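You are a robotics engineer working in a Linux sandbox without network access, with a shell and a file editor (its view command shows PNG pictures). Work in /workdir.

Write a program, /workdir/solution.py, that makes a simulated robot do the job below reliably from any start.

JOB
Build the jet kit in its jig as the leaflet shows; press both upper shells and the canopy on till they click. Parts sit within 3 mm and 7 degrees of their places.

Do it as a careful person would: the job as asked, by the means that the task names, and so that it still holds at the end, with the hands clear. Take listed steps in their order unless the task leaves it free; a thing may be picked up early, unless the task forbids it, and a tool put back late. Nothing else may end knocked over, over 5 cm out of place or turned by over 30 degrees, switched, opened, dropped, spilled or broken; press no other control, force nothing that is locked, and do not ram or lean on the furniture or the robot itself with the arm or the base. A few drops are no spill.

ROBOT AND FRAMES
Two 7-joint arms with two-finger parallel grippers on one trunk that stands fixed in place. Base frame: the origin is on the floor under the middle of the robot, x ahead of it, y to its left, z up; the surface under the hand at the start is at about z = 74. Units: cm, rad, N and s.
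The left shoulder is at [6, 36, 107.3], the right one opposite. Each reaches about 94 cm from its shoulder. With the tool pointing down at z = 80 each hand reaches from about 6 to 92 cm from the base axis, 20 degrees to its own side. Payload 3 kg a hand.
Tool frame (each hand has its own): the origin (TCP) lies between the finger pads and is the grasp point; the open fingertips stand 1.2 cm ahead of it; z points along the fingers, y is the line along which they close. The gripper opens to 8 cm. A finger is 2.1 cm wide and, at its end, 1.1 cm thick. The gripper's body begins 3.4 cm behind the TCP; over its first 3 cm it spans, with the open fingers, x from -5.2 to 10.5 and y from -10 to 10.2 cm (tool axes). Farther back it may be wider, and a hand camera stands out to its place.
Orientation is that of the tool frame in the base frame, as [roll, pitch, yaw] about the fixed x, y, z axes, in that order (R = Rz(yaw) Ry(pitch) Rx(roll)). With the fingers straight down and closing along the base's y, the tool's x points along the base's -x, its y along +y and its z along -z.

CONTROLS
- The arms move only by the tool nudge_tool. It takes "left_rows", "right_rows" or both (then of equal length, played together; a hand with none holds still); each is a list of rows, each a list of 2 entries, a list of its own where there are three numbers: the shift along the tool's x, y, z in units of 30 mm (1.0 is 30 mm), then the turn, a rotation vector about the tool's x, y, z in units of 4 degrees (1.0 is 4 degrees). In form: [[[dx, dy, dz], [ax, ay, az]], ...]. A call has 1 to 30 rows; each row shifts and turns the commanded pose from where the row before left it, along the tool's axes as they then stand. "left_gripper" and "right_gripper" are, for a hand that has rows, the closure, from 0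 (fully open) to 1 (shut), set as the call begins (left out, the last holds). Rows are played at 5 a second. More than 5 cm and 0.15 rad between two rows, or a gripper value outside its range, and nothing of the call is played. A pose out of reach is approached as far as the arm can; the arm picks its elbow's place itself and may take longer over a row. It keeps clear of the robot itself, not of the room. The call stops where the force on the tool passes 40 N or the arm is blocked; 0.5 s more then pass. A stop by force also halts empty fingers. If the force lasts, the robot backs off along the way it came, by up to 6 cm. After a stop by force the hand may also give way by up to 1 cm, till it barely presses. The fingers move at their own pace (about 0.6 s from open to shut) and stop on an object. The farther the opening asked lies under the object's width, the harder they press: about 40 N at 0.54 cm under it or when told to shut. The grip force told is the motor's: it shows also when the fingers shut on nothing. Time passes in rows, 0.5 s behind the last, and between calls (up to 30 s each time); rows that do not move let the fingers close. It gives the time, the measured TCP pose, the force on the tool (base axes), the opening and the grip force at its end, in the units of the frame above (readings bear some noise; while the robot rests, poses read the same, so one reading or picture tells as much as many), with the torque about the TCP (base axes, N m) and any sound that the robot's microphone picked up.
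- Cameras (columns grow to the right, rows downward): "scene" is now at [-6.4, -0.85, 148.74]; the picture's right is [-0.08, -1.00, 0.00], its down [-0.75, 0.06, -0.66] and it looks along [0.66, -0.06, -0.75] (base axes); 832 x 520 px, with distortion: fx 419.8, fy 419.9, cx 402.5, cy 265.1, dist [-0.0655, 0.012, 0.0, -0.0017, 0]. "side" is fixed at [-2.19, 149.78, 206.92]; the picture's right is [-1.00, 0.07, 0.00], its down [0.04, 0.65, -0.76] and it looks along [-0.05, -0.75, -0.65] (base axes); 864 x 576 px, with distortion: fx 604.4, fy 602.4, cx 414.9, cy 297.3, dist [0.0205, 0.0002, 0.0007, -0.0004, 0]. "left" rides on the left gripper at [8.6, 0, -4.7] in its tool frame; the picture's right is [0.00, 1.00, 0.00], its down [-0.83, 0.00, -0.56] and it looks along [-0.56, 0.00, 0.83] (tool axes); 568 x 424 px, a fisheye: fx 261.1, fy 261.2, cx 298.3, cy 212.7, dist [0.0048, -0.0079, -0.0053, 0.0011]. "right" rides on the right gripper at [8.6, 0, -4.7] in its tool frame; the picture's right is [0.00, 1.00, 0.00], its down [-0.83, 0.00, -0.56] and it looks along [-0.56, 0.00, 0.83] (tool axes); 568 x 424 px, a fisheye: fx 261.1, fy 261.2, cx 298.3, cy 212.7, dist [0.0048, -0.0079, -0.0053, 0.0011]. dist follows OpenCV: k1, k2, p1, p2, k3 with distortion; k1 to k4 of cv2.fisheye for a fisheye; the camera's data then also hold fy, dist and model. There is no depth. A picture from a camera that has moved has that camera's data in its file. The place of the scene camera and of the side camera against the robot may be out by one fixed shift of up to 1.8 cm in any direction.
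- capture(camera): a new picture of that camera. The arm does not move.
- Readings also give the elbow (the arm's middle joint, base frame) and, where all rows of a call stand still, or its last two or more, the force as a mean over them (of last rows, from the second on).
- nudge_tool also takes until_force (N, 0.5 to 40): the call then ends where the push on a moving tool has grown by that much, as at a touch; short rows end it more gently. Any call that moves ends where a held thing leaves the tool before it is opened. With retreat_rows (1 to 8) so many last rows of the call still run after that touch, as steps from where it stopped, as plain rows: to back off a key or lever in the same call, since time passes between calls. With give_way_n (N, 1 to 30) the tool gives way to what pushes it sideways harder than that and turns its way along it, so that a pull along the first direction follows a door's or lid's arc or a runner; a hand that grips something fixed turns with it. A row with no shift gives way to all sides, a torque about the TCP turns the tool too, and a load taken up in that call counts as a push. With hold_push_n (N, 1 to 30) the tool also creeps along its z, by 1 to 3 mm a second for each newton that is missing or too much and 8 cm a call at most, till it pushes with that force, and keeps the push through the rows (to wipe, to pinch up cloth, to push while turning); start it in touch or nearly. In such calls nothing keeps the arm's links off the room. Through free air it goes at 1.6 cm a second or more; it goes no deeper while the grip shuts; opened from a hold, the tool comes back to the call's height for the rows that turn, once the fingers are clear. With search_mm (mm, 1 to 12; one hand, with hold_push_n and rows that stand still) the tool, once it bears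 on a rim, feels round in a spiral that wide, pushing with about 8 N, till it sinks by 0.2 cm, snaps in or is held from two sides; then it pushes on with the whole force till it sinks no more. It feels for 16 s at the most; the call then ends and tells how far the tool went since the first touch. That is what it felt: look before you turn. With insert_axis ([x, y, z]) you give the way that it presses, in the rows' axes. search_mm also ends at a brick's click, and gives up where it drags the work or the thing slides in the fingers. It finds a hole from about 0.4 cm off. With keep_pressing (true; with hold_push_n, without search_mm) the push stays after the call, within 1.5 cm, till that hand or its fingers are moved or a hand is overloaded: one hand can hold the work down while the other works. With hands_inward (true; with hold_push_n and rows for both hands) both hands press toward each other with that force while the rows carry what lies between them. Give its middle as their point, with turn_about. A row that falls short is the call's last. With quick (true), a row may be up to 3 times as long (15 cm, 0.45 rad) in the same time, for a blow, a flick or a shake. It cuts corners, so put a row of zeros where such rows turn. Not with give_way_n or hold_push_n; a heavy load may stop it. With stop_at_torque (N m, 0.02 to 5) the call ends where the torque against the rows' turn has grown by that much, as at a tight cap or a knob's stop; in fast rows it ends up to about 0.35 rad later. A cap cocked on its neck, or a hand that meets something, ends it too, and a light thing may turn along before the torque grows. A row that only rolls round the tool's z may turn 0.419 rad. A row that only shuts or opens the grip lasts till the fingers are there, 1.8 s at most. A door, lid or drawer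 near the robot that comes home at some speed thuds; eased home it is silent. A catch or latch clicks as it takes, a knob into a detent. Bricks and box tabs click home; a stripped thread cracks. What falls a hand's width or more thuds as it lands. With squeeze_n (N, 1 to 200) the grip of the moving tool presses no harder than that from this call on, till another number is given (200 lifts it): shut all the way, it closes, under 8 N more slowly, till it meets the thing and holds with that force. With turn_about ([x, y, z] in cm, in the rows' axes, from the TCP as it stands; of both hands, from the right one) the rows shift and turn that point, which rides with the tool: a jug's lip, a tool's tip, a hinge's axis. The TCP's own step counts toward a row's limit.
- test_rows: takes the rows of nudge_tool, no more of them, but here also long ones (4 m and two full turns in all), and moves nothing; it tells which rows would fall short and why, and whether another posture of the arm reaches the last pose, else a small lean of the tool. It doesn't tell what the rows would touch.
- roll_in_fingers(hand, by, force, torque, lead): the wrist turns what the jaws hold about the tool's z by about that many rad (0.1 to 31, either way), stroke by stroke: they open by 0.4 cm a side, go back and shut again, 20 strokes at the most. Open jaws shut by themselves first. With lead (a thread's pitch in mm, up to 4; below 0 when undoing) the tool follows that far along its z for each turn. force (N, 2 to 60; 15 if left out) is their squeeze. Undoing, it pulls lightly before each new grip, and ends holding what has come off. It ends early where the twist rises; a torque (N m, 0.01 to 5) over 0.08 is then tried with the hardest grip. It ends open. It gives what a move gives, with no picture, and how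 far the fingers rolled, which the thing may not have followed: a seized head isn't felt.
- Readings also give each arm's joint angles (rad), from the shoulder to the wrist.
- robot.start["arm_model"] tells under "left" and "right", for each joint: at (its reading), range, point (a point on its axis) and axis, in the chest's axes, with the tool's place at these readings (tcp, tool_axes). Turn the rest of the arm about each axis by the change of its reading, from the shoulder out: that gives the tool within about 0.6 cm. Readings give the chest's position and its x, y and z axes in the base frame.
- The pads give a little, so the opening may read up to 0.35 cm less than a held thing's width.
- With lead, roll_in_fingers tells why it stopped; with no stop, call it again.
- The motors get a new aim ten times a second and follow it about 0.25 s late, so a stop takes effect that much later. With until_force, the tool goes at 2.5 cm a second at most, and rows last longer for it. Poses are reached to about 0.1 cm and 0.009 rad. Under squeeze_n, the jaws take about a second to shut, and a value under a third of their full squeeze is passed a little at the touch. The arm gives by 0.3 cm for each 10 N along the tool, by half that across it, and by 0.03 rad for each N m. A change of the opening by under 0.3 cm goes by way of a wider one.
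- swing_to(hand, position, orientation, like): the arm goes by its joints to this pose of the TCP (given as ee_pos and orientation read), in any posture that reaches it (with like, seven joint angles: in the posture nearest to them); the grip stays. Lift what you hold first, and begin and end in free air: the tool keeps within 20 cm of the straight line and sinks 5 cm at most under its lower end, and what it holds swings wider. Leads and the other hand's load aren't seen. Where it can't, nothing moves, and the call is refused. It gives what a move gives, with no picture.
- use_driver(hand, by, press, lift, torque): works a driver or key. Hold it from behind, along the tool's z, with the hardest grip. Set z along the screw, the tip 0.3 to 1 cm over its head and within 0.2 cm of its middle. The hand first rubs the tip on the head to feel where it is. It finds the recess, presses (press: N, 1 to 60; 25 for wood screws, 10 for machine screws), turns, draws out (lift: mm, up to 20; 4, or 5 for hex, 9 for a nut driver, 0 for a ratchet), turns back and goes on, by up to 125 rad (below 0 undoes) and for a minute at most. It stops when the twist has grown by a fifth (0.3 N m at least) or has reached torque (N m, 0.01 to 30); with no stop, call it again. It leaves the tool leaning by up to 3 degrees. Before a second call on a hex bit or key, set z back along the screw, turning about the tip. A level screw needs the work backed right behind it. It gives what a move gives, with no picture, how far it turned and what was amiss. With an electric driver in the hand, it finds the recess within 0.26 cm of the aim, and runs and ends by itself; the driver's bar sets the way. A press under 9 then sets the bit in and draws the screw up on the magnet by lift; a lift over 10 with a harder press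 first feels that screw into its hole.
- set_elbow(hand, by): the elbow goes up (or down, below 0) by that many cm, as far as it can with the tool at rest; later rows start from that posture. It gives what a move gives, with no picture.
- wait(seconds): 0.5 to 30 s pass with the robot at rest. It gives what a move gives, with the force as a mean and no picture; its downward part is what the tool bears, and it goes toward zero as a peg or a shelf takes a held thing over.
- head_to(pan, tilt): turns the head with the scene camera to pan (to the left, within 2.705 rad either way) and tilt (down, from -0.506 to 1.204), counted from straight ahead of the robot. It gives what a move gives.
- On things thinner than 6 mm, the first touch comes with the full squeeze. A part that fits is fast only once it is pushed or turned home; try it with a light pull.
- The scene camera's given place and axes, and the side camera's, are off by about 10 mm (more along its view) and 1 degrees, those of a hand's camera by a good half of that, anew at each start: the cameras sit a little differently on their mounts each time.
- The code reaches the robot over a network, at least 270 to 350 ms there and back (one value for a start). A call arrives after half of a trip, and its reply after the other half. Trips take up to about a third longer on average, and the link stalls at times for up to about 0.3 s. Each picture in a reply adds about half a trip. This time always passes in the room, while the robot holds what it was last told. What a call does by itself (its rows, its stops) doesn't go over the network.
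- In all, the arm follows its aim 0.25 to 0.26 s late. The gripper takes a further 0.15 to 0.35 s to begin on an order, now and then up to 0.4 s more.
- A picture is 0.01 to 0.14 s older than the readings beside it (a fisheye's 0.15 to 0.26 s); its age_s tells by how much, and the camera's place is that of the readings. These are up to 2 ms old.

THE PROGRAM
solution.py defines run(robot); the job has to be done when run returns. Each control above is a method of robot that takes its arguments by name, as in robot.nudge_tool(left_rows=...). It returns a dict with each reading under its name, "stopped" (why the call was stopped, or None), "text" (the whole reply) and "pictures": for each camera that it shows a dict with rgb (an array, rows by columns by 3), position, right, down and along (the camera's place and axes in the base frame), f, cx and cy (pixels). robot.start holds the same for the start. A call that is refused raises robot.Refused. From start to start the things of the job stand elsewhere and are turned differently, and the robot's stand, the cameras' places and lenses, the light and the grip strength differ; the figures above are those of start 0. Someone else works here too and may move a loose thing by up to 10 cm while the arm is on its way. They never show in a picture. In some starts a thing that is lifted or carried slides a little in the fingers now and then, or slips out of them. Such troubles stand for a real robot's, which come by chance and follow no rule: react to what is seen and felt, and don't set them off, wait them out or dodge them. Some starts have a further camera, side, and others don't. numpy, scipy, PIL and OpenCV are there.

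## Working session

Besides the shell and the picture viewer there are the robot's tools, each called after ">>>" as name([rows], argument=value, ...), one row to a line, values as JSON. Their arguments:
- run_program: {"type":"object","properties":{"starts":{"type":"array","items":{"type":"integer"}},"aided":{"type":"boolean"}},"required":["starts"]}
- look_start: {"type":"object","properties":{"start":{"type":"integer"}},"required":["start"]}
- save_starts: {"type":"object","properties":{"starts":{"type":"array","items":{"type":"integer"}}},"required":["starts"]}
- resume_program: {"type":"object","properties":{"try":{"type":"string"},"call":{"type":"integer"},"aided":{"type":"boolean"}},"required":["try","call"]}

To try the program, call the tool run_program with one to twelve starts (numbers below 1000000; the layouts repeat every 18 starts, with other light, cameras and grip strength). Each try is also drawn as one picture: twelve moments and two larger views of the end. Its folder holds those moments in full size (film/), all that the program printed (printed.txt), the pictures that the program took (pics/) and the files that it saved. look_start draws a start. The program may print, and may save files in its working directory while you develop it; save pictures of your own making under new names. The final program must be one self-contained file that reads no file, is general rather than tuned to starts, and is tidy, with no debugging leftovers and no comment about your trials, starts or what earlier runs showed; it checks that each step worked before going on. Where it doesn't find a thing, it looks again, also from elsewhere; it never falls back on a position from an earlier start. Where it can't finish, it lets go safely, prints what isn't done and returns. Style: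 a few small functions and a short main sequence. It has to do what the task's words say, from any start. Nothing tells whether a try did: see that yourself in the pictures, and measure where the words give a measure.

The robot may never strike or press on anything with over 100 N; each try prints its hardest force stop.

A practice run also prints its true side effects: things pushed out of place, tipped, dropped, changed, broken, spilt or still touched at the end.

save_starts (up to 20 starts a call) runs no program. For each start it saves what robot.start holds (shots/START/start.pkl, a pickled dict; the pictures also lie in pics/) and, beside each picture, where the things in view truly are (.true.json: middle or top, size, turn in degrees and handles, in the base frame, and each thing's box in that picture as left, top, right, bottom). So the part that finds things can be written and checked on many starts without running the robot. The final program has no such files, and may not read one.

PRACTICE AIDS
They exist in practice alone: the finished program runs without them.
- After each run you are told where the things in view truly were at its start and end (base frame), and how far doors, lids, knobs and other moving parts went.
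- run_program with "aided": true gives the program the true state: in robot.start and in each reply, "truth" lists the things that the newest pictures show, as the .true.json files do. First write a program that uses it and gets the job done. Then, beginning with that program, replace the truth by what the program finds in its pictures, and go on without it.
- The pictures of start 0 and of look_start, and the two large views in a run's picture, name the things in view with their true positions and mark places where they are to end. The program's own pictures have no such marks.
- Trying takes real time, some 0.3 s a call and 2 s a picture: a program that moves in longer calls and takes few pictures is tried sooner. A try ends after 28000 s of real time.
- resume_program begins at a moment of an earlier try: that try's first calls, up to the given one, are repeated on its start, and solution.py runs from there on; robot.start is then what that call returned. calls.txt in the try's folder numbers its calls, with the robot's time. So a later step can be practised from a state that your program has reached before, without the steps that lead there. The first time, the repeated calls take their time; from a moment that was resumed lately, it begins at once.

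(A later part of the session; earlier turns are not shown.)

View /workdir/v/scenes0.png

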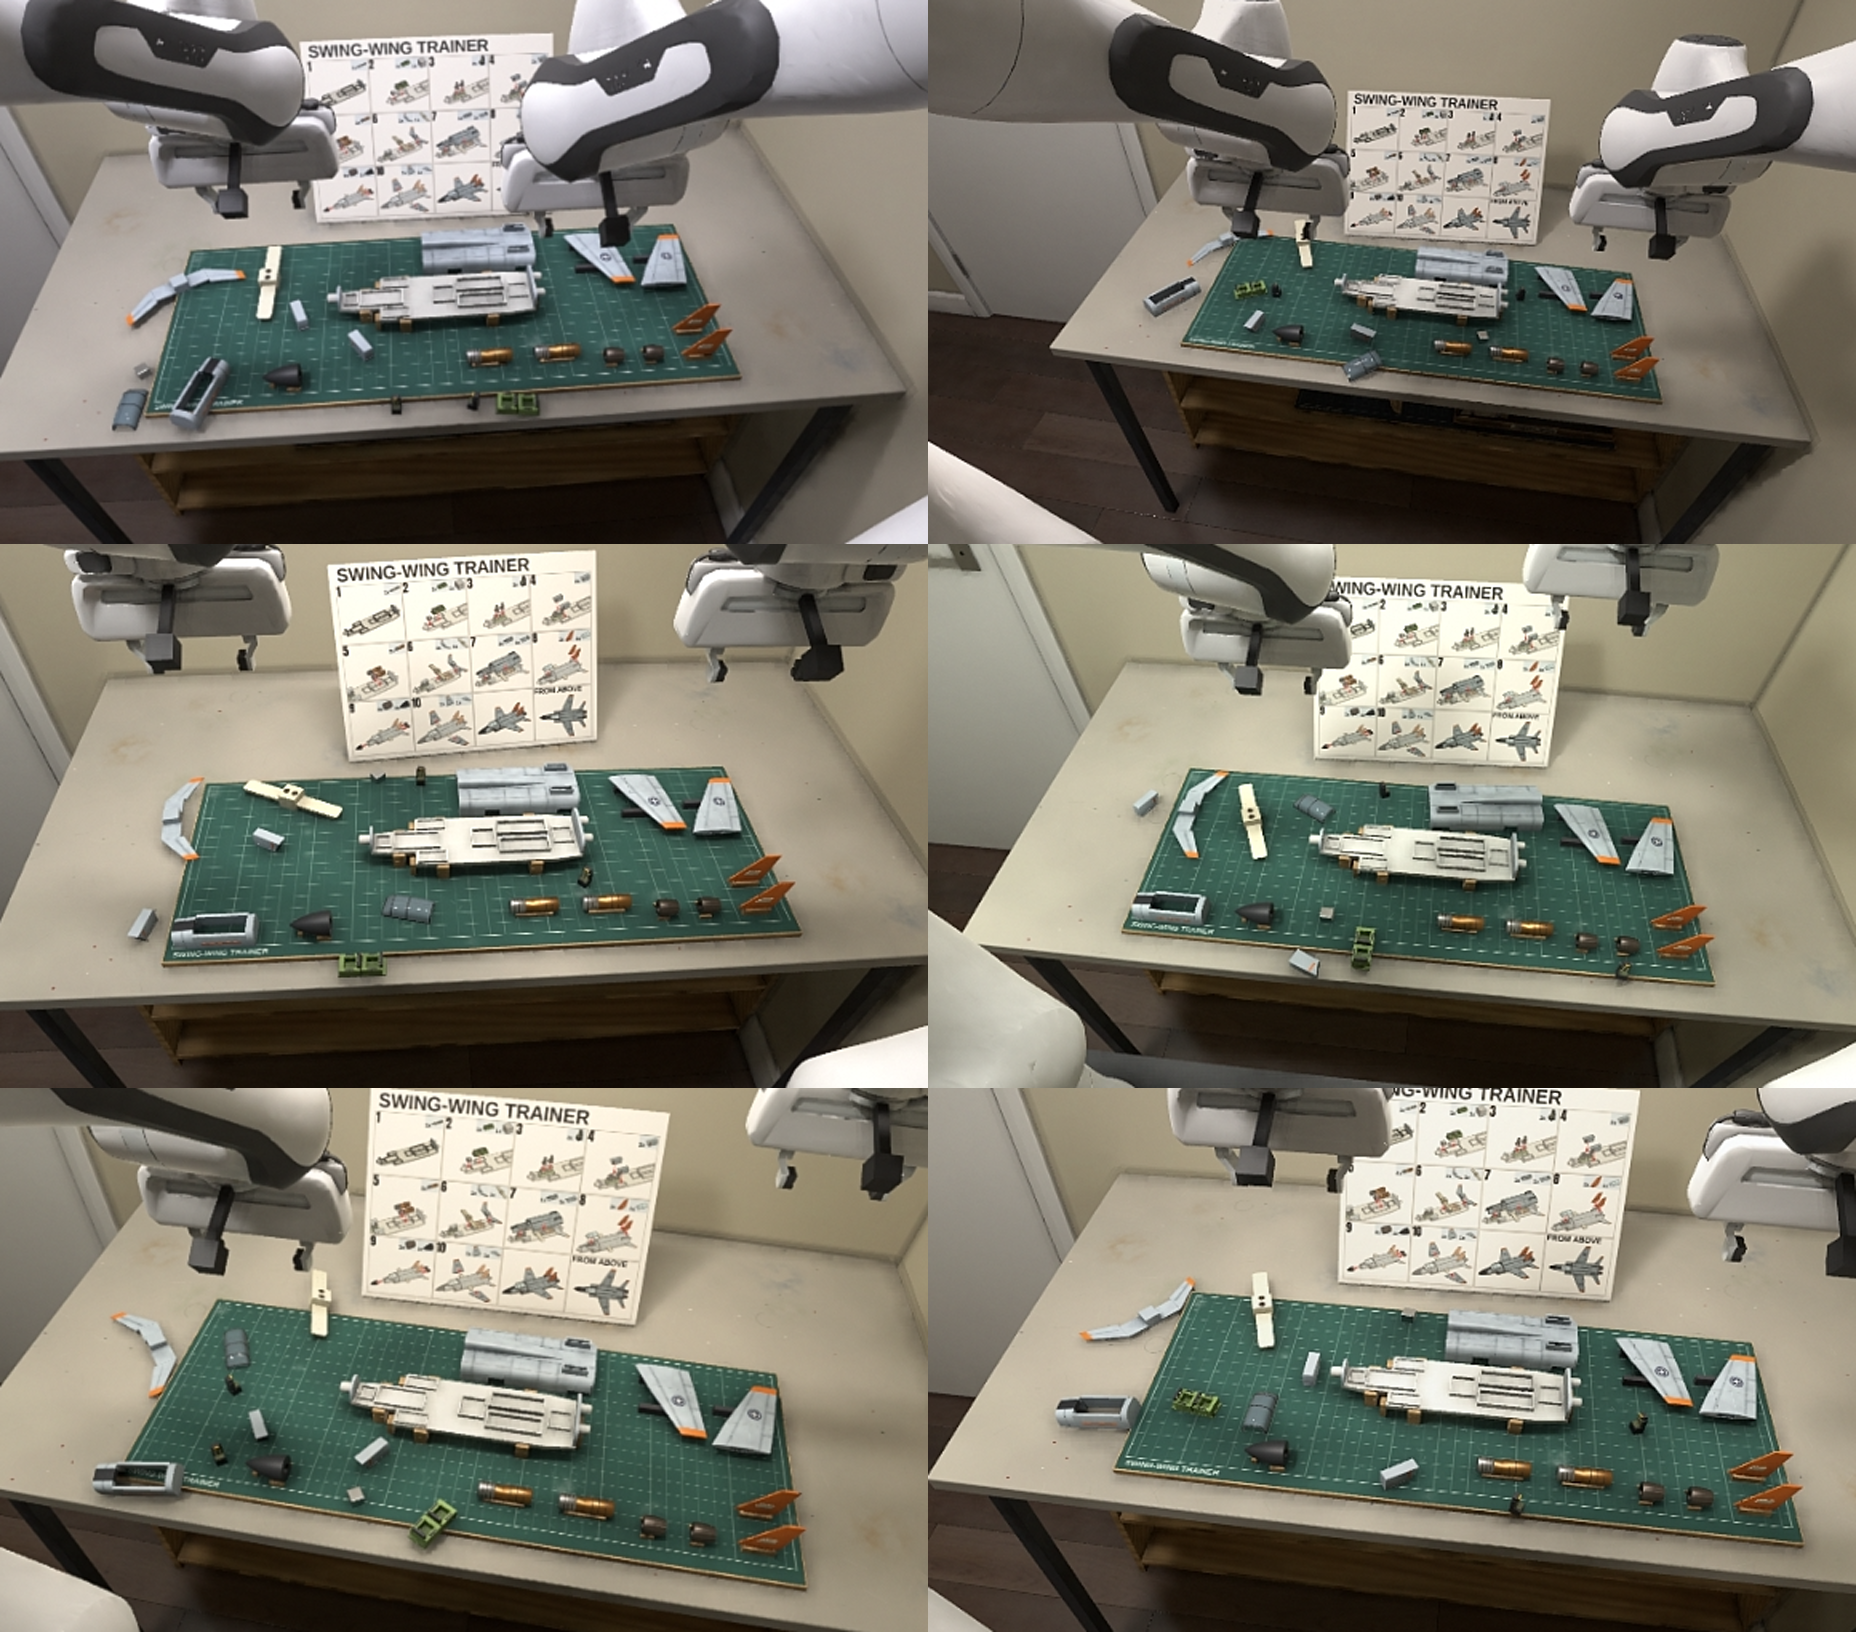

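View /workdir/v/scenes1.png

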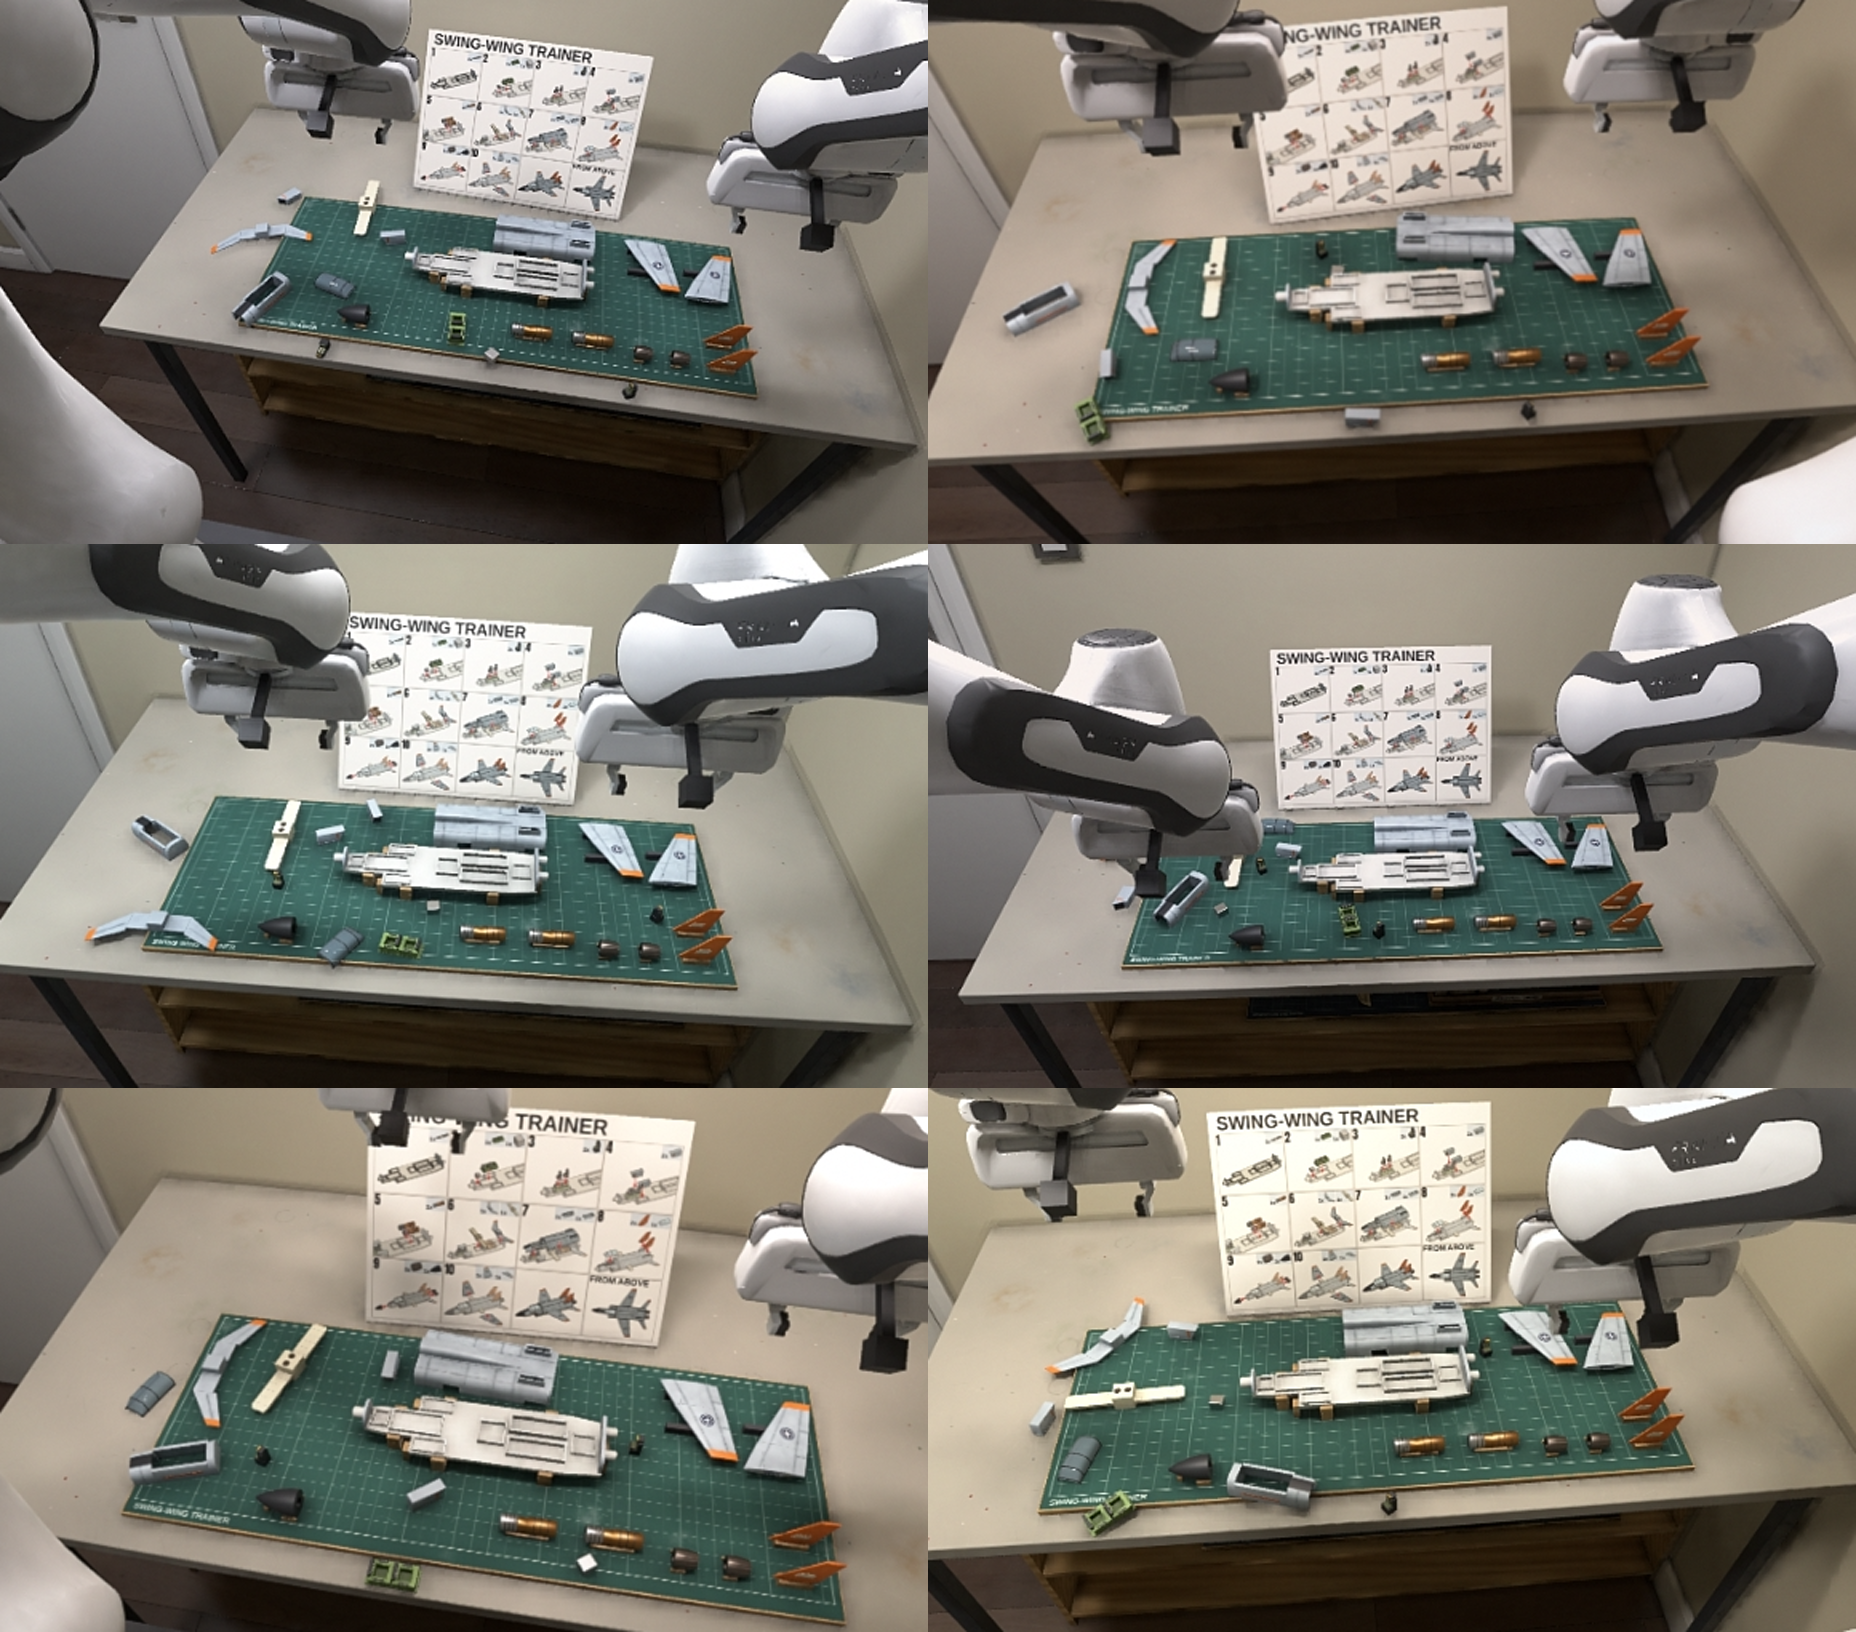

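View /workdir/v/scenes2.png

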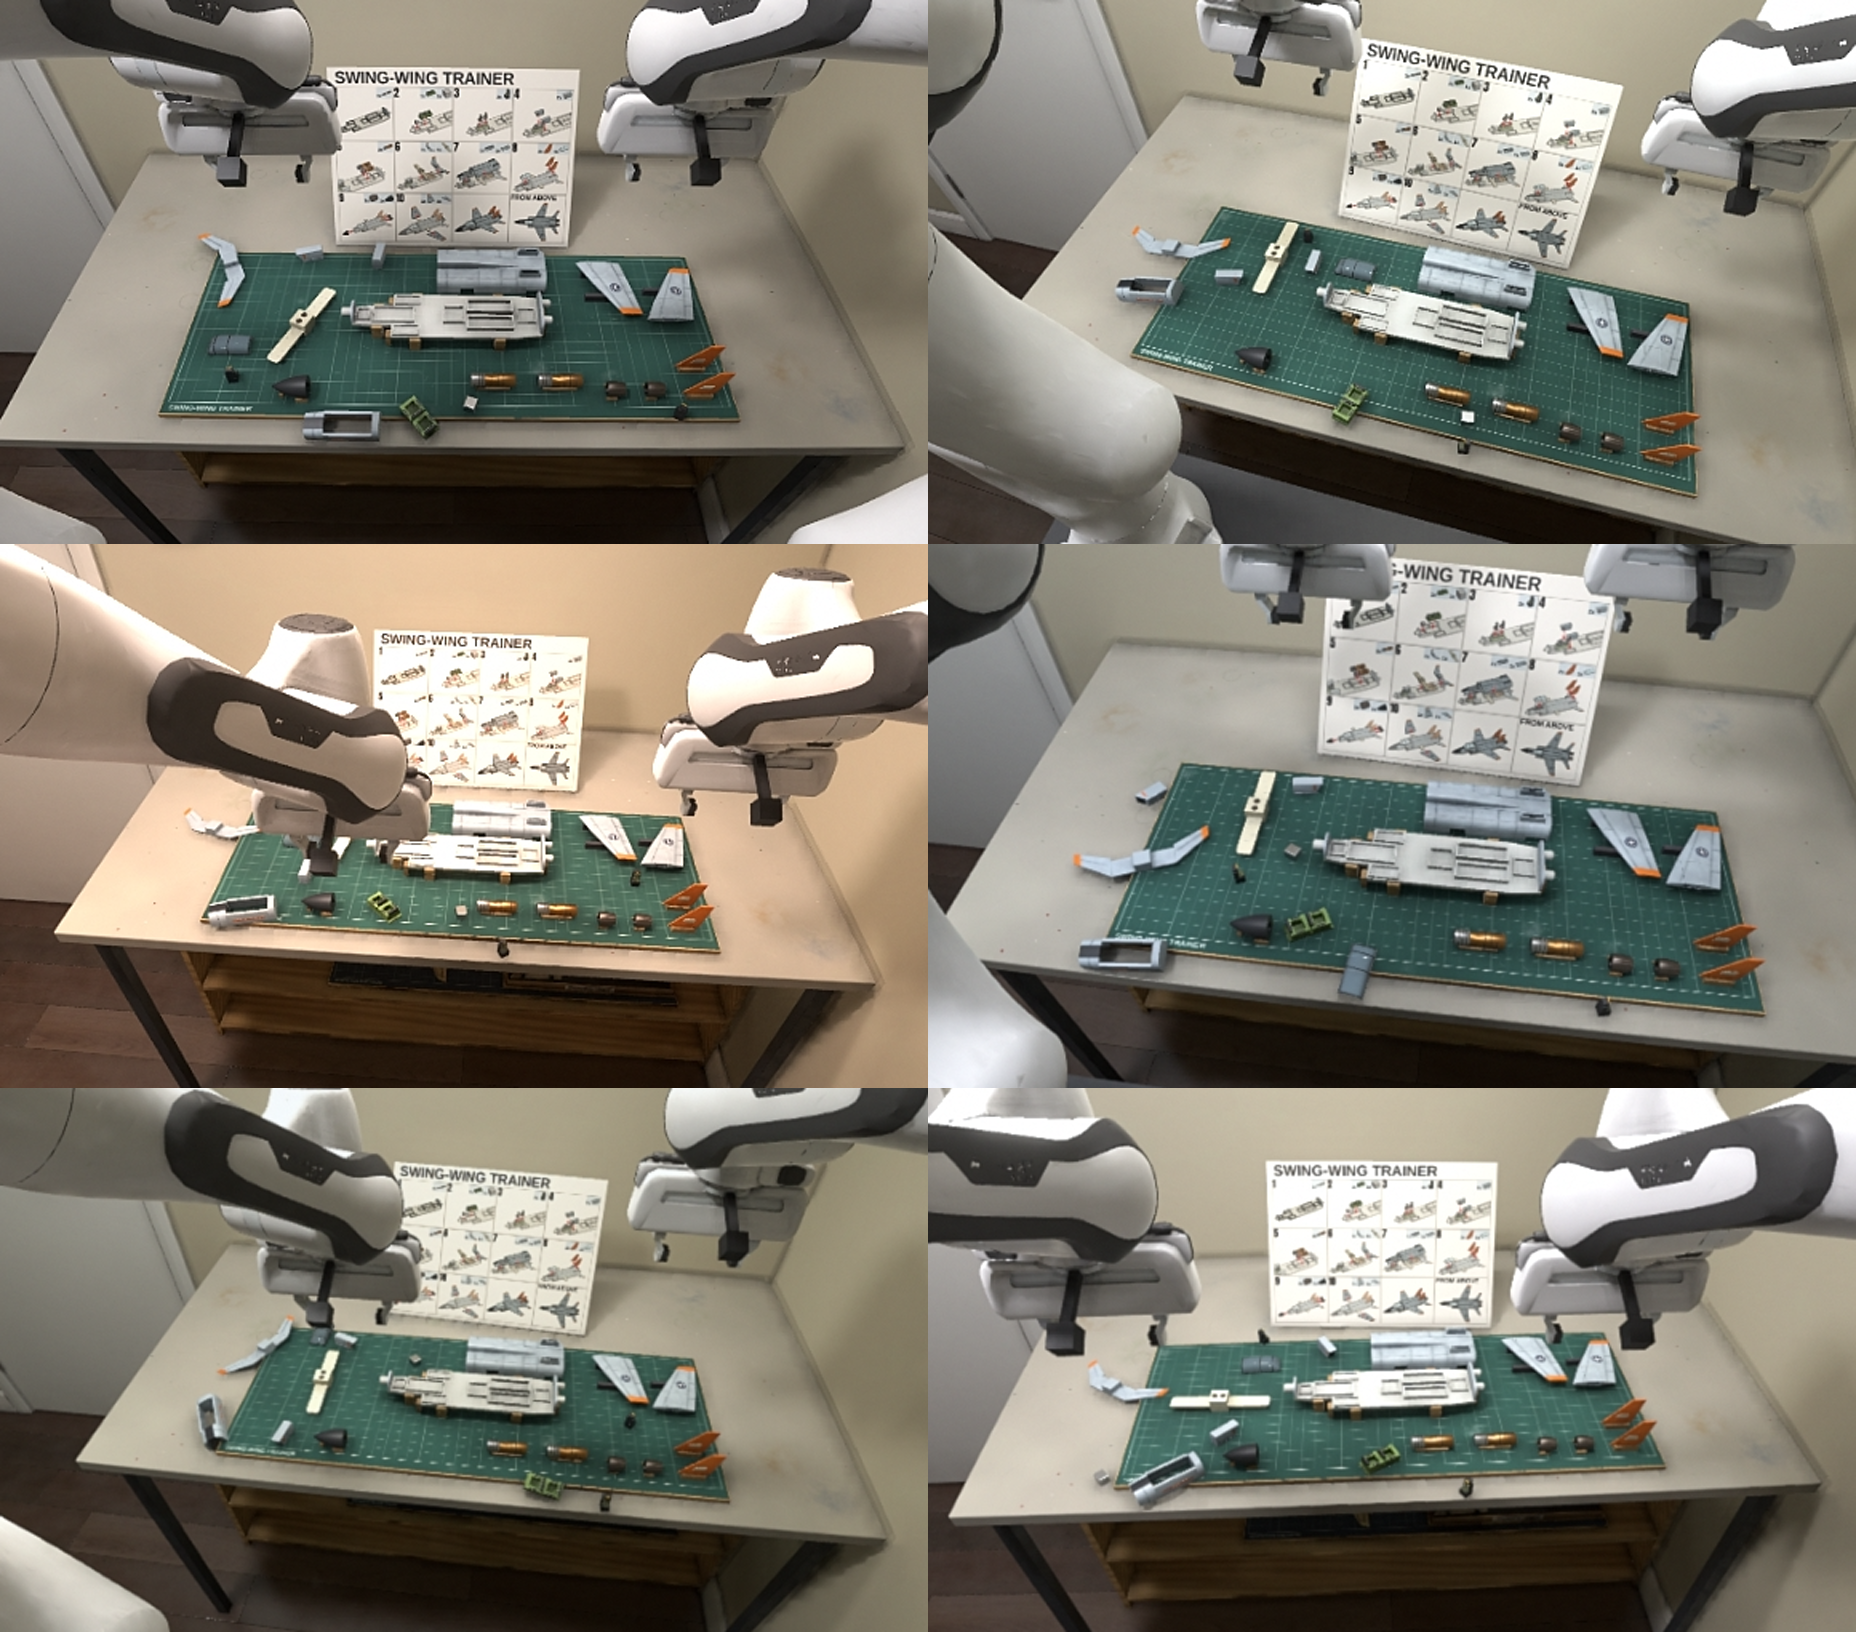

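```bash
cd /workdir; cat > /tmp/a.py <<'E'
import json,pickle,glob,collections,numpy as np
A=collections.defaultdict(list)
for s in range(18):
    T={}
    for f in glob.glob(f'shots/{s}/pics/*.true.json'):
        for t in json.load(open(f))['things']:
            T[(t['name'],tuple(t['centre']))]=t
    w=[t for t in T.values() if t['name']=='port kit wing'][0]
    o=np.array(w['centre'][:2])-[72.8,-31]
    d=pickle.load(open(f'shots/{s}/start.pkl','rb'))
    P=d['pictures']
    print(s,len(T),o.round(1),w['yaw'],list(P), [ (P[c]['rgb'].shape[:2],P[c]['f'],P[c]['cx'],P[c]['cy'],P[c]['model']) for c in ('left','right')], d['chest position'])
    for k in sorted(T):
        t=T[k]; c=np.array(t['centre'])
        A[t['name']].append((s,*c.round(1).tolist(),int(t['yaw']),t['tilt']))
for n in A:
    if n in('exhaust nozzle','jet engine','tail fin') or 'wing' in n: 
        print(n,set((a[3],a[4],a[5]) for a in A[n])); continue
    print(n,' '.join(str(a).replace(' ','') for a in A[n]))
E
python3 /tmp/a.py
```

```text
0 16 [0. 0.] -90.0 ['scene', 'right', 'left', 'side'] [((424, 568), 261.1, 298.3, 212.7, 'fisheye'), ((424, 568), 261.1, 298.3, 212.7, 'fisheye')] [-0.01, -0.0, 107.3]
1 16 [10. 10.] -90.0 ['scene', 'right', 'left', 'side'] [((424, 568), 261.1, 298.3, 212.7, 'fisheye'), ((424, 568), 261.1, 298.3, 212.7, 'fisheye')] [-0.01, -0.01, 107.31]
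2 16 [-5. -5.] -90.0 ['scene', 'right', 'left', 'side'] [((424, 568), 261.1, 298.3, 212.7, 'fisheye'), ((424, 568), 261.1, 298.3, 212.7, 'fisheye')] [0.01, -0.0, 107.31]
3 16 [-15.   5.] -90.0 ['scene', 'right', 'left', 'side'] [((424, 568), 261.1, 298.3, 212.7, 'fisheye'), ((424, 568), 261.1, 298.3, 212.7, 'fisheye')] [-0.0, -0.0, 107.29]
4 16 [-10.  15.] -90.0 ['scene', 'right', 'left', 'side'] [((424, 568), 261.1, 298.3, 212.7, 'fisheye'), ((424, 568), 261.1, 298.3, 212.7, 'fisheye')] [0.01, -0.02, 107.3]
5 16 [-5.  5.] -90.0 ['scene', 'right', 'left', 'side'] [((424, 568), 261.1, 298.3, 212.7, 'fisheye'), ((424, 568), 261.1, 298.3, 212.7, 'fisheye')] [0.01, -0.01, 107.29]
6 16 [ 0. 10.] -90.0 ['scene', 'right', 'left', 'side'] [((424, 568), 261.1, 298.3, 212.7, 'fisheye'), ((424, 568), 261.1, 298.3, 212.7, 'fisheye')] [0.01, 0.01, 107.3]
7 16 [-10.   0.] -90.0 ['scene', 'right', 'left', 'side'] [((424, 568), 261.1, 298.3, 212.7, 'fisheye'), ((424, 568), 261.1, 298.3, 212.7, 'fisheye')] [0.01, 0.01, 107.31]
8 16 [ 0. 10.] -90.0 ['scene', 'right', 'left', 'side'] [((424, 568), 261.1, 298.3, 212.7, 'fisheye'), ((424, 568), 261.1, 298.3, 212.7, 'fisheye')] [-0.01, 0.0, 107.3]
9 16 [10.  0.] -90.0 ['scene', 'right', 'left', 'side'] [((424, 568), 261.1, 298.3, 212.7, 'fisheye'), ((424, 568), 261.1, 298.3, 212.7, 'fisheye')] [0.02, 0.01, 107.32]
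10 16 [-20.  10.] -90.0 ['scene', 'right', 'left', 'side'] [((424, 568), 261.1, 298.3, 212.7, 'fisheye'), ((424, 568), 261.1, 298.3, 212.7, 'fisheye')] [-0.0, -0.01, 107.31]
11 16 [0. 0.] -90.0 ['scene', 'right', 'left', 'side'] [((424, 568), 261.1, 298.3, 212.7, 'fisheye'), ((424, 568), 261.1, 298.3, 212.7, 'fisheye')] [-0.01, -0.01, 107.3]
12 16 [-10.   5.] -90.0 ['scene', 'right', 'left', 'side'] [((424, 568), 261.1, 298.3, 212.7, 'fisheye'), ((424, 568), 261.1, 298.3, 212.7, 'fisheye')] [-0.01, -0.01, 107.31]
13 16 [-20.  15.] -90.0 ['scene', 'right', 'left', 'side'] [((424, 568), 261.1, 298.3, 212.7, 'fisheye'), ((424, 568), 261.1, 298.3, 212.7, 'fisheye')] [0.01, -0.01, 107.33]
14 16 [10. 10.] -90.0 ['scene', 'right', 'left', 'side'] [((424, 568), 261.1, 298.3, 212.7, 'fisheye'), ((424, 568), 261.1, 298.3, 212.7, 'fisheye')] [-0.01, -0.01, 107.3]
15 16 [-15.   5.] -90.0 ['scene', 'right', 'left', 'side'] [((424, 568), 261.1, 298.3, 212.7, 'fisheye'), ((424, 568), 261.1, 298.3, 212.7, 'fisheye')] [-0.0, -0.01, 107.3]
16 16 [ 0. 10.] -90.0 ['scene', 'right', 'left', 'side'] [((424, 568), 261.1, 298.3, 212.7, 'fisheye'), ((424, 568), 261.1, 298.3, 212.7, 'fisheye')] [-0.0, -0.01, 107.32]
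17 16 [10.  0.] -90.0 ['scene', 'right', 'left', 'side'] [((424, 568), 261.1, 298.3, 212.7, 'fisheye'), ((424, 568), 261.1, 298.3, 212.7, 'fisheye')] [-0.0, -0.01, 107.29]
air intake (0,57.7,7.2,76.1,-148,0) (0,64.4,16.6,76.1,-160,0) (1,64.5,34.7,76.1,-15,0) (1,64.9,14.8,76.1,73,0) (2,49.3,35.4,75.1,-16,0) (2,63.1,20.0,76.1,62,0) (3,31.1,14.4,74.7,65,90) (3,58.1,46.4,75.1,155,0) (4,46.9,20.9,76.1,-33,0) (4,48.3,36.2,76.1,33,0) (5,46.7,6.3,76.1,125,0) (5,62.5,20.2,76.1,179,0) (6,72.1,25.9,76.1,-75,0) (6,81.7,49.9,74.7,-32,90) (7,36.7,0.5,75.1,85,0) (7,46.2,35.2,76.1,8,0) (8,72.7,24.2,76.1,115,0) (8,78.9,17.9,76.1,25,0) (9,73.5,40.0,74.7,-10,90) (9,83.0,12.7,76.1,77,0) (10,36.4,11.1,76.1,130,0) (10,54.9,19.6,76.1,2,0) (11,64.0,39.4,75.1,164,0) (11,79.4,21.5,76.1,77,0) (12,70.4,12.7,76.1,174,0) (12,70.8,24.9,76.1,-76,0) (13,46.0,42.6,76.1,107,0) (13,52.4,30.3,76.1,2,0) (14,70.1,31.8,76.1,179,0) (14,89.6,14.7,76.1,134,0) (15,60.0,44.4,74.7,-40,90) (15,63.6,20.5,76.1,101,0) (16,52.6,36.3,76.1,-11,0) (16,77.7,31.5,76.1,70,0) (17,67.8,21.1,76.1,133,0) (17,88.3,5.3,76.1,29,0)
cockpit tub (0,46.5,-14.3,75.0,83,0) (1,73.5,38.5,76.0,-64,0) (2,42.1,6.5,75.0,90,0) (3,34.0,7.0,76.0,-1,0) (4,38.8,11.5,76.0,-29,0) (5,54.8,34.3,76.0,-99,0) (6,53.0,10.8,76.0,6,0) (7,38.0,35.9,75.9,25,17) (8,51.4,10.1,76.0,82,0) (9,65.8,2.1,76.0,-170,0) (10,26.4,13.0,75.0,-90,0) (11,47.1,27.8,75.7,-55,15) (12,38.1,4.3,76.0,42,19) (13,29.3,16.7,76.0,165,0) (14,63.0,17.2,76.0,47,0) (15,39.1,15.9,76.0,-61,0) (16,47.5,-7.4,75.7,78,24) (17,61.4,-3.0,76.0,-63,0)
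ejection seat (0,47.2,-8.3,75.5,-111,0) (0,47.3,2.3,75.5,-3,0) (1,73.6,33.2,76.5,176,0) (1,80.2,-13.4,76.5,-169,0) (2,53.6,-23.9,76.5,-44,0) (2,75.4,-2.1,76.5,-4,0) (3,33.6,-28.6,76.5,-10,0) (3,64.2,6.9,76.5,120,0) (4,43.2,39.6,76.5,37,0) (4,54.7,42.1,76.5,144,0) (5,44.0,-8.0,76.5,66,0) (5,58.4,-23.3,76.5,-68,0) (6,46.0,-17.0,75.5,-64,0) (6,46.1,31.4,74.7,-163,90) (7,36.3,-21.4,75.5,117,0) (7,66.5,5.6,76.5,36,0) (8,59.8,-27.0,76.5,131,0) (8,61.8,30.2,76.5,-6,0) (9,63.2,-2.5,76.5,-141,0) (9,78.9,17.2,76.5,28,0) (10,38.4,32.1,76.5,-107,0) (10,47.6,-13.3,76.5,-91,0) (11,46.0,-6.6,75.5,-56,0) (11,71.6,-23.2,76.5,21,0) (12,39.1,-32.8,76.5,156,0) (12,44.8,32.2,76.5,-175,0) (13,27.4,-0.1,75.5,-78,0) (13,58.4,33.3,76.5,-170,0) (14,56.2,-2.5,75.5,32,0) (14,72.5,-25.0,76.5,2,0) (15,32.1,-21.8,75.5,102,0) (15,45.7,26.7,76.5,118,0) (16,45.6,-16.9,75.5,1,0) (16,62.6,-22.2,76.5,142,0) (17,55.5,-15.4,75.5,-51,0) (17,92.1,17.0,76.5,133,0)
exhaust nozzle {(76.1, 18, 90)}
jet engine {(76.0, -180, 90), (76.0, 180, 90)}
nose ballast (0,56.5,39.0,74.7,-143,0) (1,67.8,-6.4,75.7,107,0) (2,76.5,4.6,75.7,39,0) (3,38.8,12.8,75.7,0,0) (4,40.7,21.3,75.7,-57,0) (5,75.4,8.3,75.7,-8,0) (6,48.6,4.5,75.7,144,0) (7,62.0,3.2,75.7,-10,0) (8,58.8,6.2,75.7,8,0) (9,69.0,22.9,75.7,-145,0) (10,30.7,-8.2,75.7,-143,0) (11,64.4,15.5,75.7,-9,0) (12,40.3,-2.9,75.7,-108,0) (13,31.4,0.2,75.7,9,0) (14,62.8,4.5,75.7,-76,0) (15,50.7,20.2,75.7,155,0) (16,74.0,17.2,75.7,-47,0) (17,60.5,39.2,74.7,132,0)
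port kit wing {(76.7, -90, 0)}
spar carrier (0,72.7,22.0,76.2,-90,0) (1,89.9,32.0,76.2,-70,0) (2,72.0,17.6,76.2,-26,0) (3,55.6,27.6,76.2,112,0) (4,74.1,36.0,75.7,-75,22) (5,74.0,29.8,76.2,107,0) (6,80.2,33.1,76.2,-85,0) (7,62.7,22.0,76.2,-90,0) (8,72.7,32.0,76.2,-90,0) (9,82.7,22.0,76.2,-90,0) (10,53.3,33.1,76.2,-104,0) (11,66.4,28.4,76.2,-177,0) (12,55.0,23.4,76.2,65,0) (13,52.7,37.0,76.2,-90,0) (14,81.1,26.7,76.2,81,0) (15,57.7,27.0,76.2,-90,0) (16,66.6,33.1,76.2,92,0) (17,75.3,22.9,76.2,-2,0)
starboard kit wing {(76.7, -90, 0)}
tail fin {(77.9, -90, 0)}
tailplane (0,71.9,35.8,75.9,-151,0) (1,88.0,48.1,75.3,-145,8) (2,70.0,34.2,75.0,-82,4) (3,56.7,37.1,75.9,-90,0) (4,60.7,58.0,74.9,133,0) (5,72.0,47.6,74.9,49,0) (6,69.4,50.8,75.1,-165,5) (7,61.7,32.1,75.9,-90,0) (8,51.2,45.6,75.9,180,0) (9,89.1,39.1,75.4,39,15) (10,51.7,42.1,75.9,-90,0) (11,79.5,33.4,75.9,54,0) (12,68.4,39.7,75.9,116,0) (13,51.6,55.8,75.1,1,5) (14,82.8,52.1,75.0,-17,4) (15,47.8,41.3,75.9,24,0) (16,75.2,48.1,75.7,59,11) (17,82.2,41.7,75.0,-34,4)
```

```bash
cd /workdir; mkdir -p dev; cat > dev/geo.py <<'E'
import numpy as np, cv2, json, pickle
from scipy.spatial.transform import Rotation as Rot
def loadpic(path):
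    p=json.load(open(path.replace('.png','.json'))); p['rgb']=cv2.imread(path)[:,:,::-1].copy(); return p
def camR(p): return np.array([p['right'],p['down'],p['along']],float).T
def ray(p,uv):
    uv=np.array(uv,float).reshape(-1,1,2)
    K=np.array([[p['f'],0,p['cx']],[0,p.get('fy',p['f']),p['cy']],[0,0,1]])
    if p.get('model')=='fisheye': n=cv2.fisheye.undistortPoints(uv,K,np.array(p['dist'],float))
    else: n=cv2.undistortPoints(uv,K,np.array(p['dist'],float))
    d=np.c_[n.reshape(-1,2),np.ones(len(uv))]@camR(p).T
    return d/np.linalg.norm(d,axis=1,keepdims=True)
def onz(p,uv,z):
    d=ray(p,uv); o=np.array(p['position']); return o+d*((z-o[2])/d[:,2])[:,None]
def tri(obs):
    A=np.zeros((3,3));b=np.zeros(3)
    for p,uv in obs:
        d=ray(p,uv)[0];M=np.eye(3)-np.outer(d,d);A+=M;b+=M@np.array(p['position'])
    return np.linalg.solve(A,b)
E
cat > /tmp/a.py <<'E'
import sys; sys.path.insert(0,'dev')
from geo import *
sc=loadpic('shots/0/pics/000_scene.png'); sd=loadpic('shots/0/pics/000_side.png')
print(tri([(sc,(307,85)),(sd,(-20,282))]))
print(tri([(sc,(465,81)),(sd,(52,212))]))
print(tri([(sc,(318,199)),(sd,(81,360))]))
print(onz(sc,[(318,199),(465,194),(239,217),(211,319),(583,294),(541,202),(326,247),(459,231),(100,346),(685,304),(185,157),(582,138)],74.5).round(1))
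E
python3 /tmp/a.py
```

```text
[106.05223722  14.72471957  99.58650435]
[105.46423942 -27.63844973  97.0129764 ]
[90.66112105 15.55889366 70.60864535]
[[ 85.3  14.8  74.5]
 [ 84.  -26.   74.5]
 [ 79.7  35.5  74.5]
 [ 47.2  35.8  74.5]
 [ 47.  -46.2  74.5]
 [ 79.  -46.4  74.5]
 [ 66.6  11.9  74.5]
 [ 69.5 -21.7  74.5]
 [ 42.   58.   74.5]
 [ 42.1 -68.8  74.5]
 [110.   57.8  74.5]
 [110.2 -70.4  74.5]]
```

>>> look_start(start=6)

```text
time_s: 0.0
left_ee_pos: [62.57, 28.0, 104.07]
left_orientation: [3.142, 0.0, -3.141]
left_force: [0.0, -0.8, -0.6]
left_moment: [0.0, -0.01, 0.0]
left_finger_gap: 7.99
left_grasp_force: 0.2
left_joint angles: [0.072, 0.099, 0.07, 2.025, -0.009, 1.018, 0.147]
left_elbow: [17.22, 34.51, 138.05]
right_ee_pos: [55.12, -29.29, 101.96]
right_orientation: [-3.141, 0.0, 3.142]
right_force: [-1.0, -0.6, 0.0]
right_moment: [0.02, 0.01, -0.02]
right_finger_gap: 8.0
right_grasp_force: 0.0
right_joint angles: [0.084, -0.093, 0.051, 2.318, 0.005, 0.916, 0.131]
right_elbow: [11.17, -34.89, 139.35]
chest position: [0.01, 0.01, 107.3]
chest axes: [[1.0, 0.0, 0.0], [0.0, 1.0, 0.0], [0.0, 0.0, 1.0]]
head pan, tilt: [0.176, 0.878]
pictures: runs/002_start6/pics/000_scene.png, runs/002_start6/pics/000_right.png, runs/002_start6/pics/000_left.png, runs/002_start6/pics/000_side.png
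```

View /workdir/runs/002_start6/pics/000_left.png

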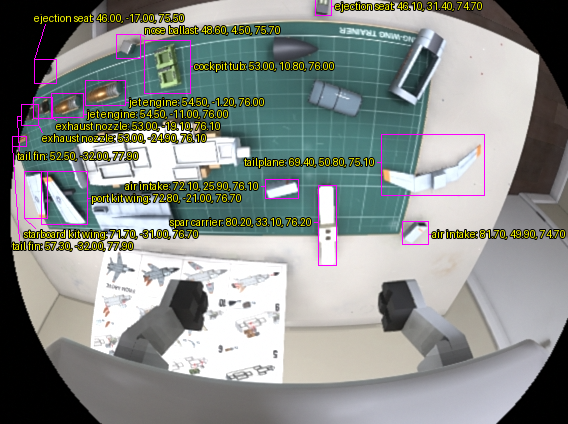

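```bash
cd /workdir; cat > dev/mv.py <<'E'
import numpy as np, cv2, pickle, time
from scipy.spatial.transform import Rotation as Rot
np.set_printoptions(precision=3,suppress=True,linewidth=160)
def rz(a): return Rot.from_euler('z',a,degrees=True).as_matrix()
def ry(a): return Rot.from_euler('y',a,degrees=True).as_matrix()
def rx(a): return Rot.from_euler('x',a,degrees=True).as_matrix()
DOWN=np.diag([-1.,1,-1])
CAMP=np.array([8.6,0,-4.7]); CAMR=np.array([[0,1,0],[-.8269,0,-.5623],[-.5623,0,.8269]]).T
class Bot:
    def __init__(s,robot):
        s.r=robot; s.last=robot.start; s.log=[]
    def pose(s,h):
        return np.array(s.last[h+'_ee_pos'],float),Rot.from_euler('xyz',s.last[h+'_orientation']).as_matrix()
    def rows(s,p0,R0,p,R,step=4.5,ang=.14):
        rv=Rot.from_matrix(R0.T@R).as_rotvec()
        n=int(max(1,np.ceil(np.linalg.norm(p-p0)/step),np.ceil(np.linalg.norm(rv)/ang)))
        out=[];Rc=R0
        for i in range(n):
            out.append([(Rc.T@(p-p0)/n/3).tolist(),(np.degrees(rv)/n/4).tolist()]); Rc=Rc@Rot.from_rotvec(rv/n).as_matrix()
        return out
    def call(s,name,**k):
        t=time.time(); r=getattr(s.r,name)(**k); s.dt=time.time()-t
        if 'left_ee_pos' in r: s.last=r
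        return r
    def go(s,h,p,R=None,step=4.5,ang=.14,**k):
        p0,R0=s.pose(h); p=np.array(p,float); R=R0 if R is None else R
        rows=s.rows(p0,R0,p,R,step,ang)
        if 'grip' in k: k[h+'_gripper']=k.pop('grip')
        for i in range(0,len(rows),30):
            r=s.call('nudge_tool',**{h+'_rows':rows[i:i+30]},**k)
            if r['stopped']: break
        return r
    def look(s,h,target,dist,R):
        Rc=R@CAMR; c=np.array(target,float)-dist*Rc[:,2]
        return s.go(h,c-R@CAMP,R)
    def snap(s,h,tag):
        r=s.call('capture',camera=h); pic=dict(r['pictures'][h]); pic['tag']=tag; pic['hand']=h
        if h in('left','right'): pic['tp'],pic['tR']=s.pose(h)
        pic['truth']=r.get('truth'); s.log.append(pic); return pic
    def save(s,name='log.pkl'): pickle.dump(s.log,open(name,'wb'))
E
cat > /tmp/x.py <<'E'
def run(robot):
    b=Bot(robot)
    print(robot.start.keys()); print(robot.start.get('truth'))
    r=b.go('right',[40,-40,100]); print(r['text'],b.dt,list(r['pictures']),r.keys())
    p0=np.array([70,-0.5,74.5]); up=np.array([20,0,24.5]); 
    R=ry(-17)@DOWN
    for i,v in enumerate([.75,.47,.17]):
        for j,u in enumerate([15,5,-5,-15] if i%2==0 else [-15,-5,5,15]):
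            r=b.look('left',p0+up*v+[0,u,0],16,R); print(r['stopped'],b.pose('left')[0],b.dt)
            pic=b.snap('left',f'leaf{i}{j}'); print(b.dt)
    print(b.last['text'])
    b.save()
E
cat dev/mv.py /tmp/x.py > solution.py
```

```text
(no output)
```

>>> run_program(starts=[3], aided=true)

```text
start 3: the program ran to its end; ended at 28 s after 25 calls; force stops 0; side effects: none; picture: runs/003_start3/film.png
truly, at the start (base frame, cm): nose ballast middle [38.8, 12.8, 75.7], turned 0.0 degrees; cockpit tub middle [34.0, 7.0, 76.0], turned -1.0 degrees; ejection seat middle [64.2, 6.9, 76.5], turned 120.0 degrees; ejection seat middle [33.6, -28.6, 76.5], turned -10.0 degrees; air intake middle [58.1, 46.4, 75.1], turned 155.0 degrees; jet engine middle [39.5, -6.2, 76.0], turned -180.0 degrees; exhaust nozzle middle [38.0, -24.1, 76.1], turned 18.0 degrees; port kit wing middle [57.8, -26.0, 76.7], turned -90.0 degrees; tail fin middle [37.5, -36.9, 77.9], turned -90.0 degrees; air intake middle [31.1, 14.4, 74.7], turned 65.0 degrees; jet engine middle [39.5, -16.0, 76.0], turned -180.0 degrees; exhaust nozzle middle [38.0, -29.9, 76.1], turned 18.0 degrees; starboard kit wing middle [56.7, -36.0, 76.7], turned -90.0 degrees; tail fin middle [42.3, -36.9, 77.9], turned -90.0 degrees; spar carrier middle [55.6, 27.6, 76.2], turned 112.0 degrees; tailplane middle [56.7, 37.1, 75.9], turned -90.0 degrees
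truly, at the end (base frame, cm): nose ballast middle [38.8, 12.8, 75.7], turned 0.0 degrees; cockpit tub middle [34.0, 7.0, 76.0], turned -1.0 degrees; ejection seat middle [64.2, 6.9, 76.5], turned 120.0 degrees; ejection seat middle [33.6, -28.6, 76.5], turned -10.0 degrees; air intake middle [58.1, 46.4, 75.1], turned 155.0 degrees; jet engine middle [39.5, -6.2, 76.0], turned -180.0 degrees; exhaust nozzle middle [38.0, -24.1, 76.1], turned 18.0 degrees; port kit wing middle [57.8, -26.0, 76.7], turned -90.0 degrees; tail fin middle [37.5, -36.9, 77.9], turned -90.0 degrees; air intake middle [31.1, 14.4, 74.7], turned 65.0 degrees; jet engine middle [39.5, -16.0, 76.0], turned -180.0 degrees; exhaust nozzle middle [38.0, -29.9, 76.1], turned 18.0 degrees; starboard kit wing middle [56.7, -36.0, 76.7], turned -90.0 degrees; tail fin middle [42.3, -36.9, 77.9], turned -90.0 degrees; spar carrier middle [55.6, 27.6, 76.2], turned 112.0 degrees; tailplane middle [56.7, 37.1, 75.9], turned -90.0 degrees
on: [3.138, 0.002, -3.14]
right_force: [0.2, 0.1, 0.8]
right_moment: [-0.01, -0.02, 0.01]
right_finger_gap: 8.0
right_grasp_force: 0.0
right_joint angles: [0.031, -0.576, -0.154, 2.819, -0.103, 0.894, -0.035]
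right_elbow: [-4.33, -37.58, 138.12]
right joints allow a turn about the tool's z of: [2.967, -4.363]
chest position: [0.01, 0.01, 107.29]
chest axes: [[1.0, -0.0001, -0.0001], [0.0001, 1.0, -0.0001], [0.0001, 0.0001, 1.0]]
head pan, tilt: [0.103, 0.929] 0.7780909538269043 [] dict_keys(['stopped', 'text', 'time_s', 'left_ee_pos', 'left_orientation', 'left_force', 'left_moment', 'left_finger_gap', 'left_grasp_force', 'left_joint angles', 'left_elbow', 'right_ee_pos', 'right_orientation', 'right_force', 'right_moment', 'right_finger_gap', 'right_grasp_force', 'right_joint angles', 'right_elbow', "right joints allow a turn about the tool's z of", 'chest position', 'chest axes', 'head pan, tilt', 'truth', 'pictures'])
None [ 81.95  14.53 100.9 ] 0.6905412673950195
1.2956385612487793
None [ 82.17   4.37 100.83] 0.6013171672821045
1.0456254482269287
None [ 81.91  -2.07 100.95] 0.8020839691162109
0.9276480674743652
None [ 81.84  -2.15 100.94] 0.4656708240509033
0.8016188144683838
None [80.7  -4.64 99.57] 0.6308348178863525
1.0558319091796875
None [76.5  -5.45 93.91] 0.8455593585968018
0.985278844833374
None [76.32  4.47 94.15] 0.6007301807403564
0.911766767501831
None [76.67 14.5  94.12] 0.5862672328948975
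1.1502981185913086
None [70.69 14.52 86.81] 0.6029868125915527
1.3729987144470215
None [70.3   4.49 86.75] 0.5953431129455566
0.9065473079681396
None [70.51 -5.42 86.53] 0.7321567535400391
1.179089069366455
None [ 70.6  -15.48  86.71] 0.4831728935241699
0.8516473770141602
time_s: 27.4
left_ee_pos: [70.6, -15.48, 86.71]
left_orientation: [3.14, 0.295, -3.135]
left_force: [0.2, -0.9, 0.3]
left_moment: [-0.02, 0.01, 0.01]
left_finger_gap: 8.01
left_grasp_force: 0.0
left_joint angles: [0.695, 1.068, 0.016, 0.986, -0.269, 0.88, 0.859]
left_elbow: [30.42, 15.3, 115.31]
right_ee_pos: [39.64, -39.78, 99.95]
right_orientation: [-3.142, 0.0, -3.142]
right_force: [0.2, 0.1, 0.3]
right_moment: [0.01, 0.0, 0.0]
right_finger_gap: 8.0
right_grasp_force: 0.0
right_joint angles: [0.03, -0.572, -0.15, 2.817, -0.105, 0.895, -0.031]
right_elbow: [-4.21, -37.61, 138.33]
left joints allow a turn about the tool's z of: [4.712, -1.396]
chest position: [0.01, 0.01, 107.29]
chest axes: [[1.0, 0.0, -0.0001], [0.0, 1.0, -0.0001], [0.0001, 0.0001, 1.0]]
head pan, tilt: [0.103, 0.929]
```

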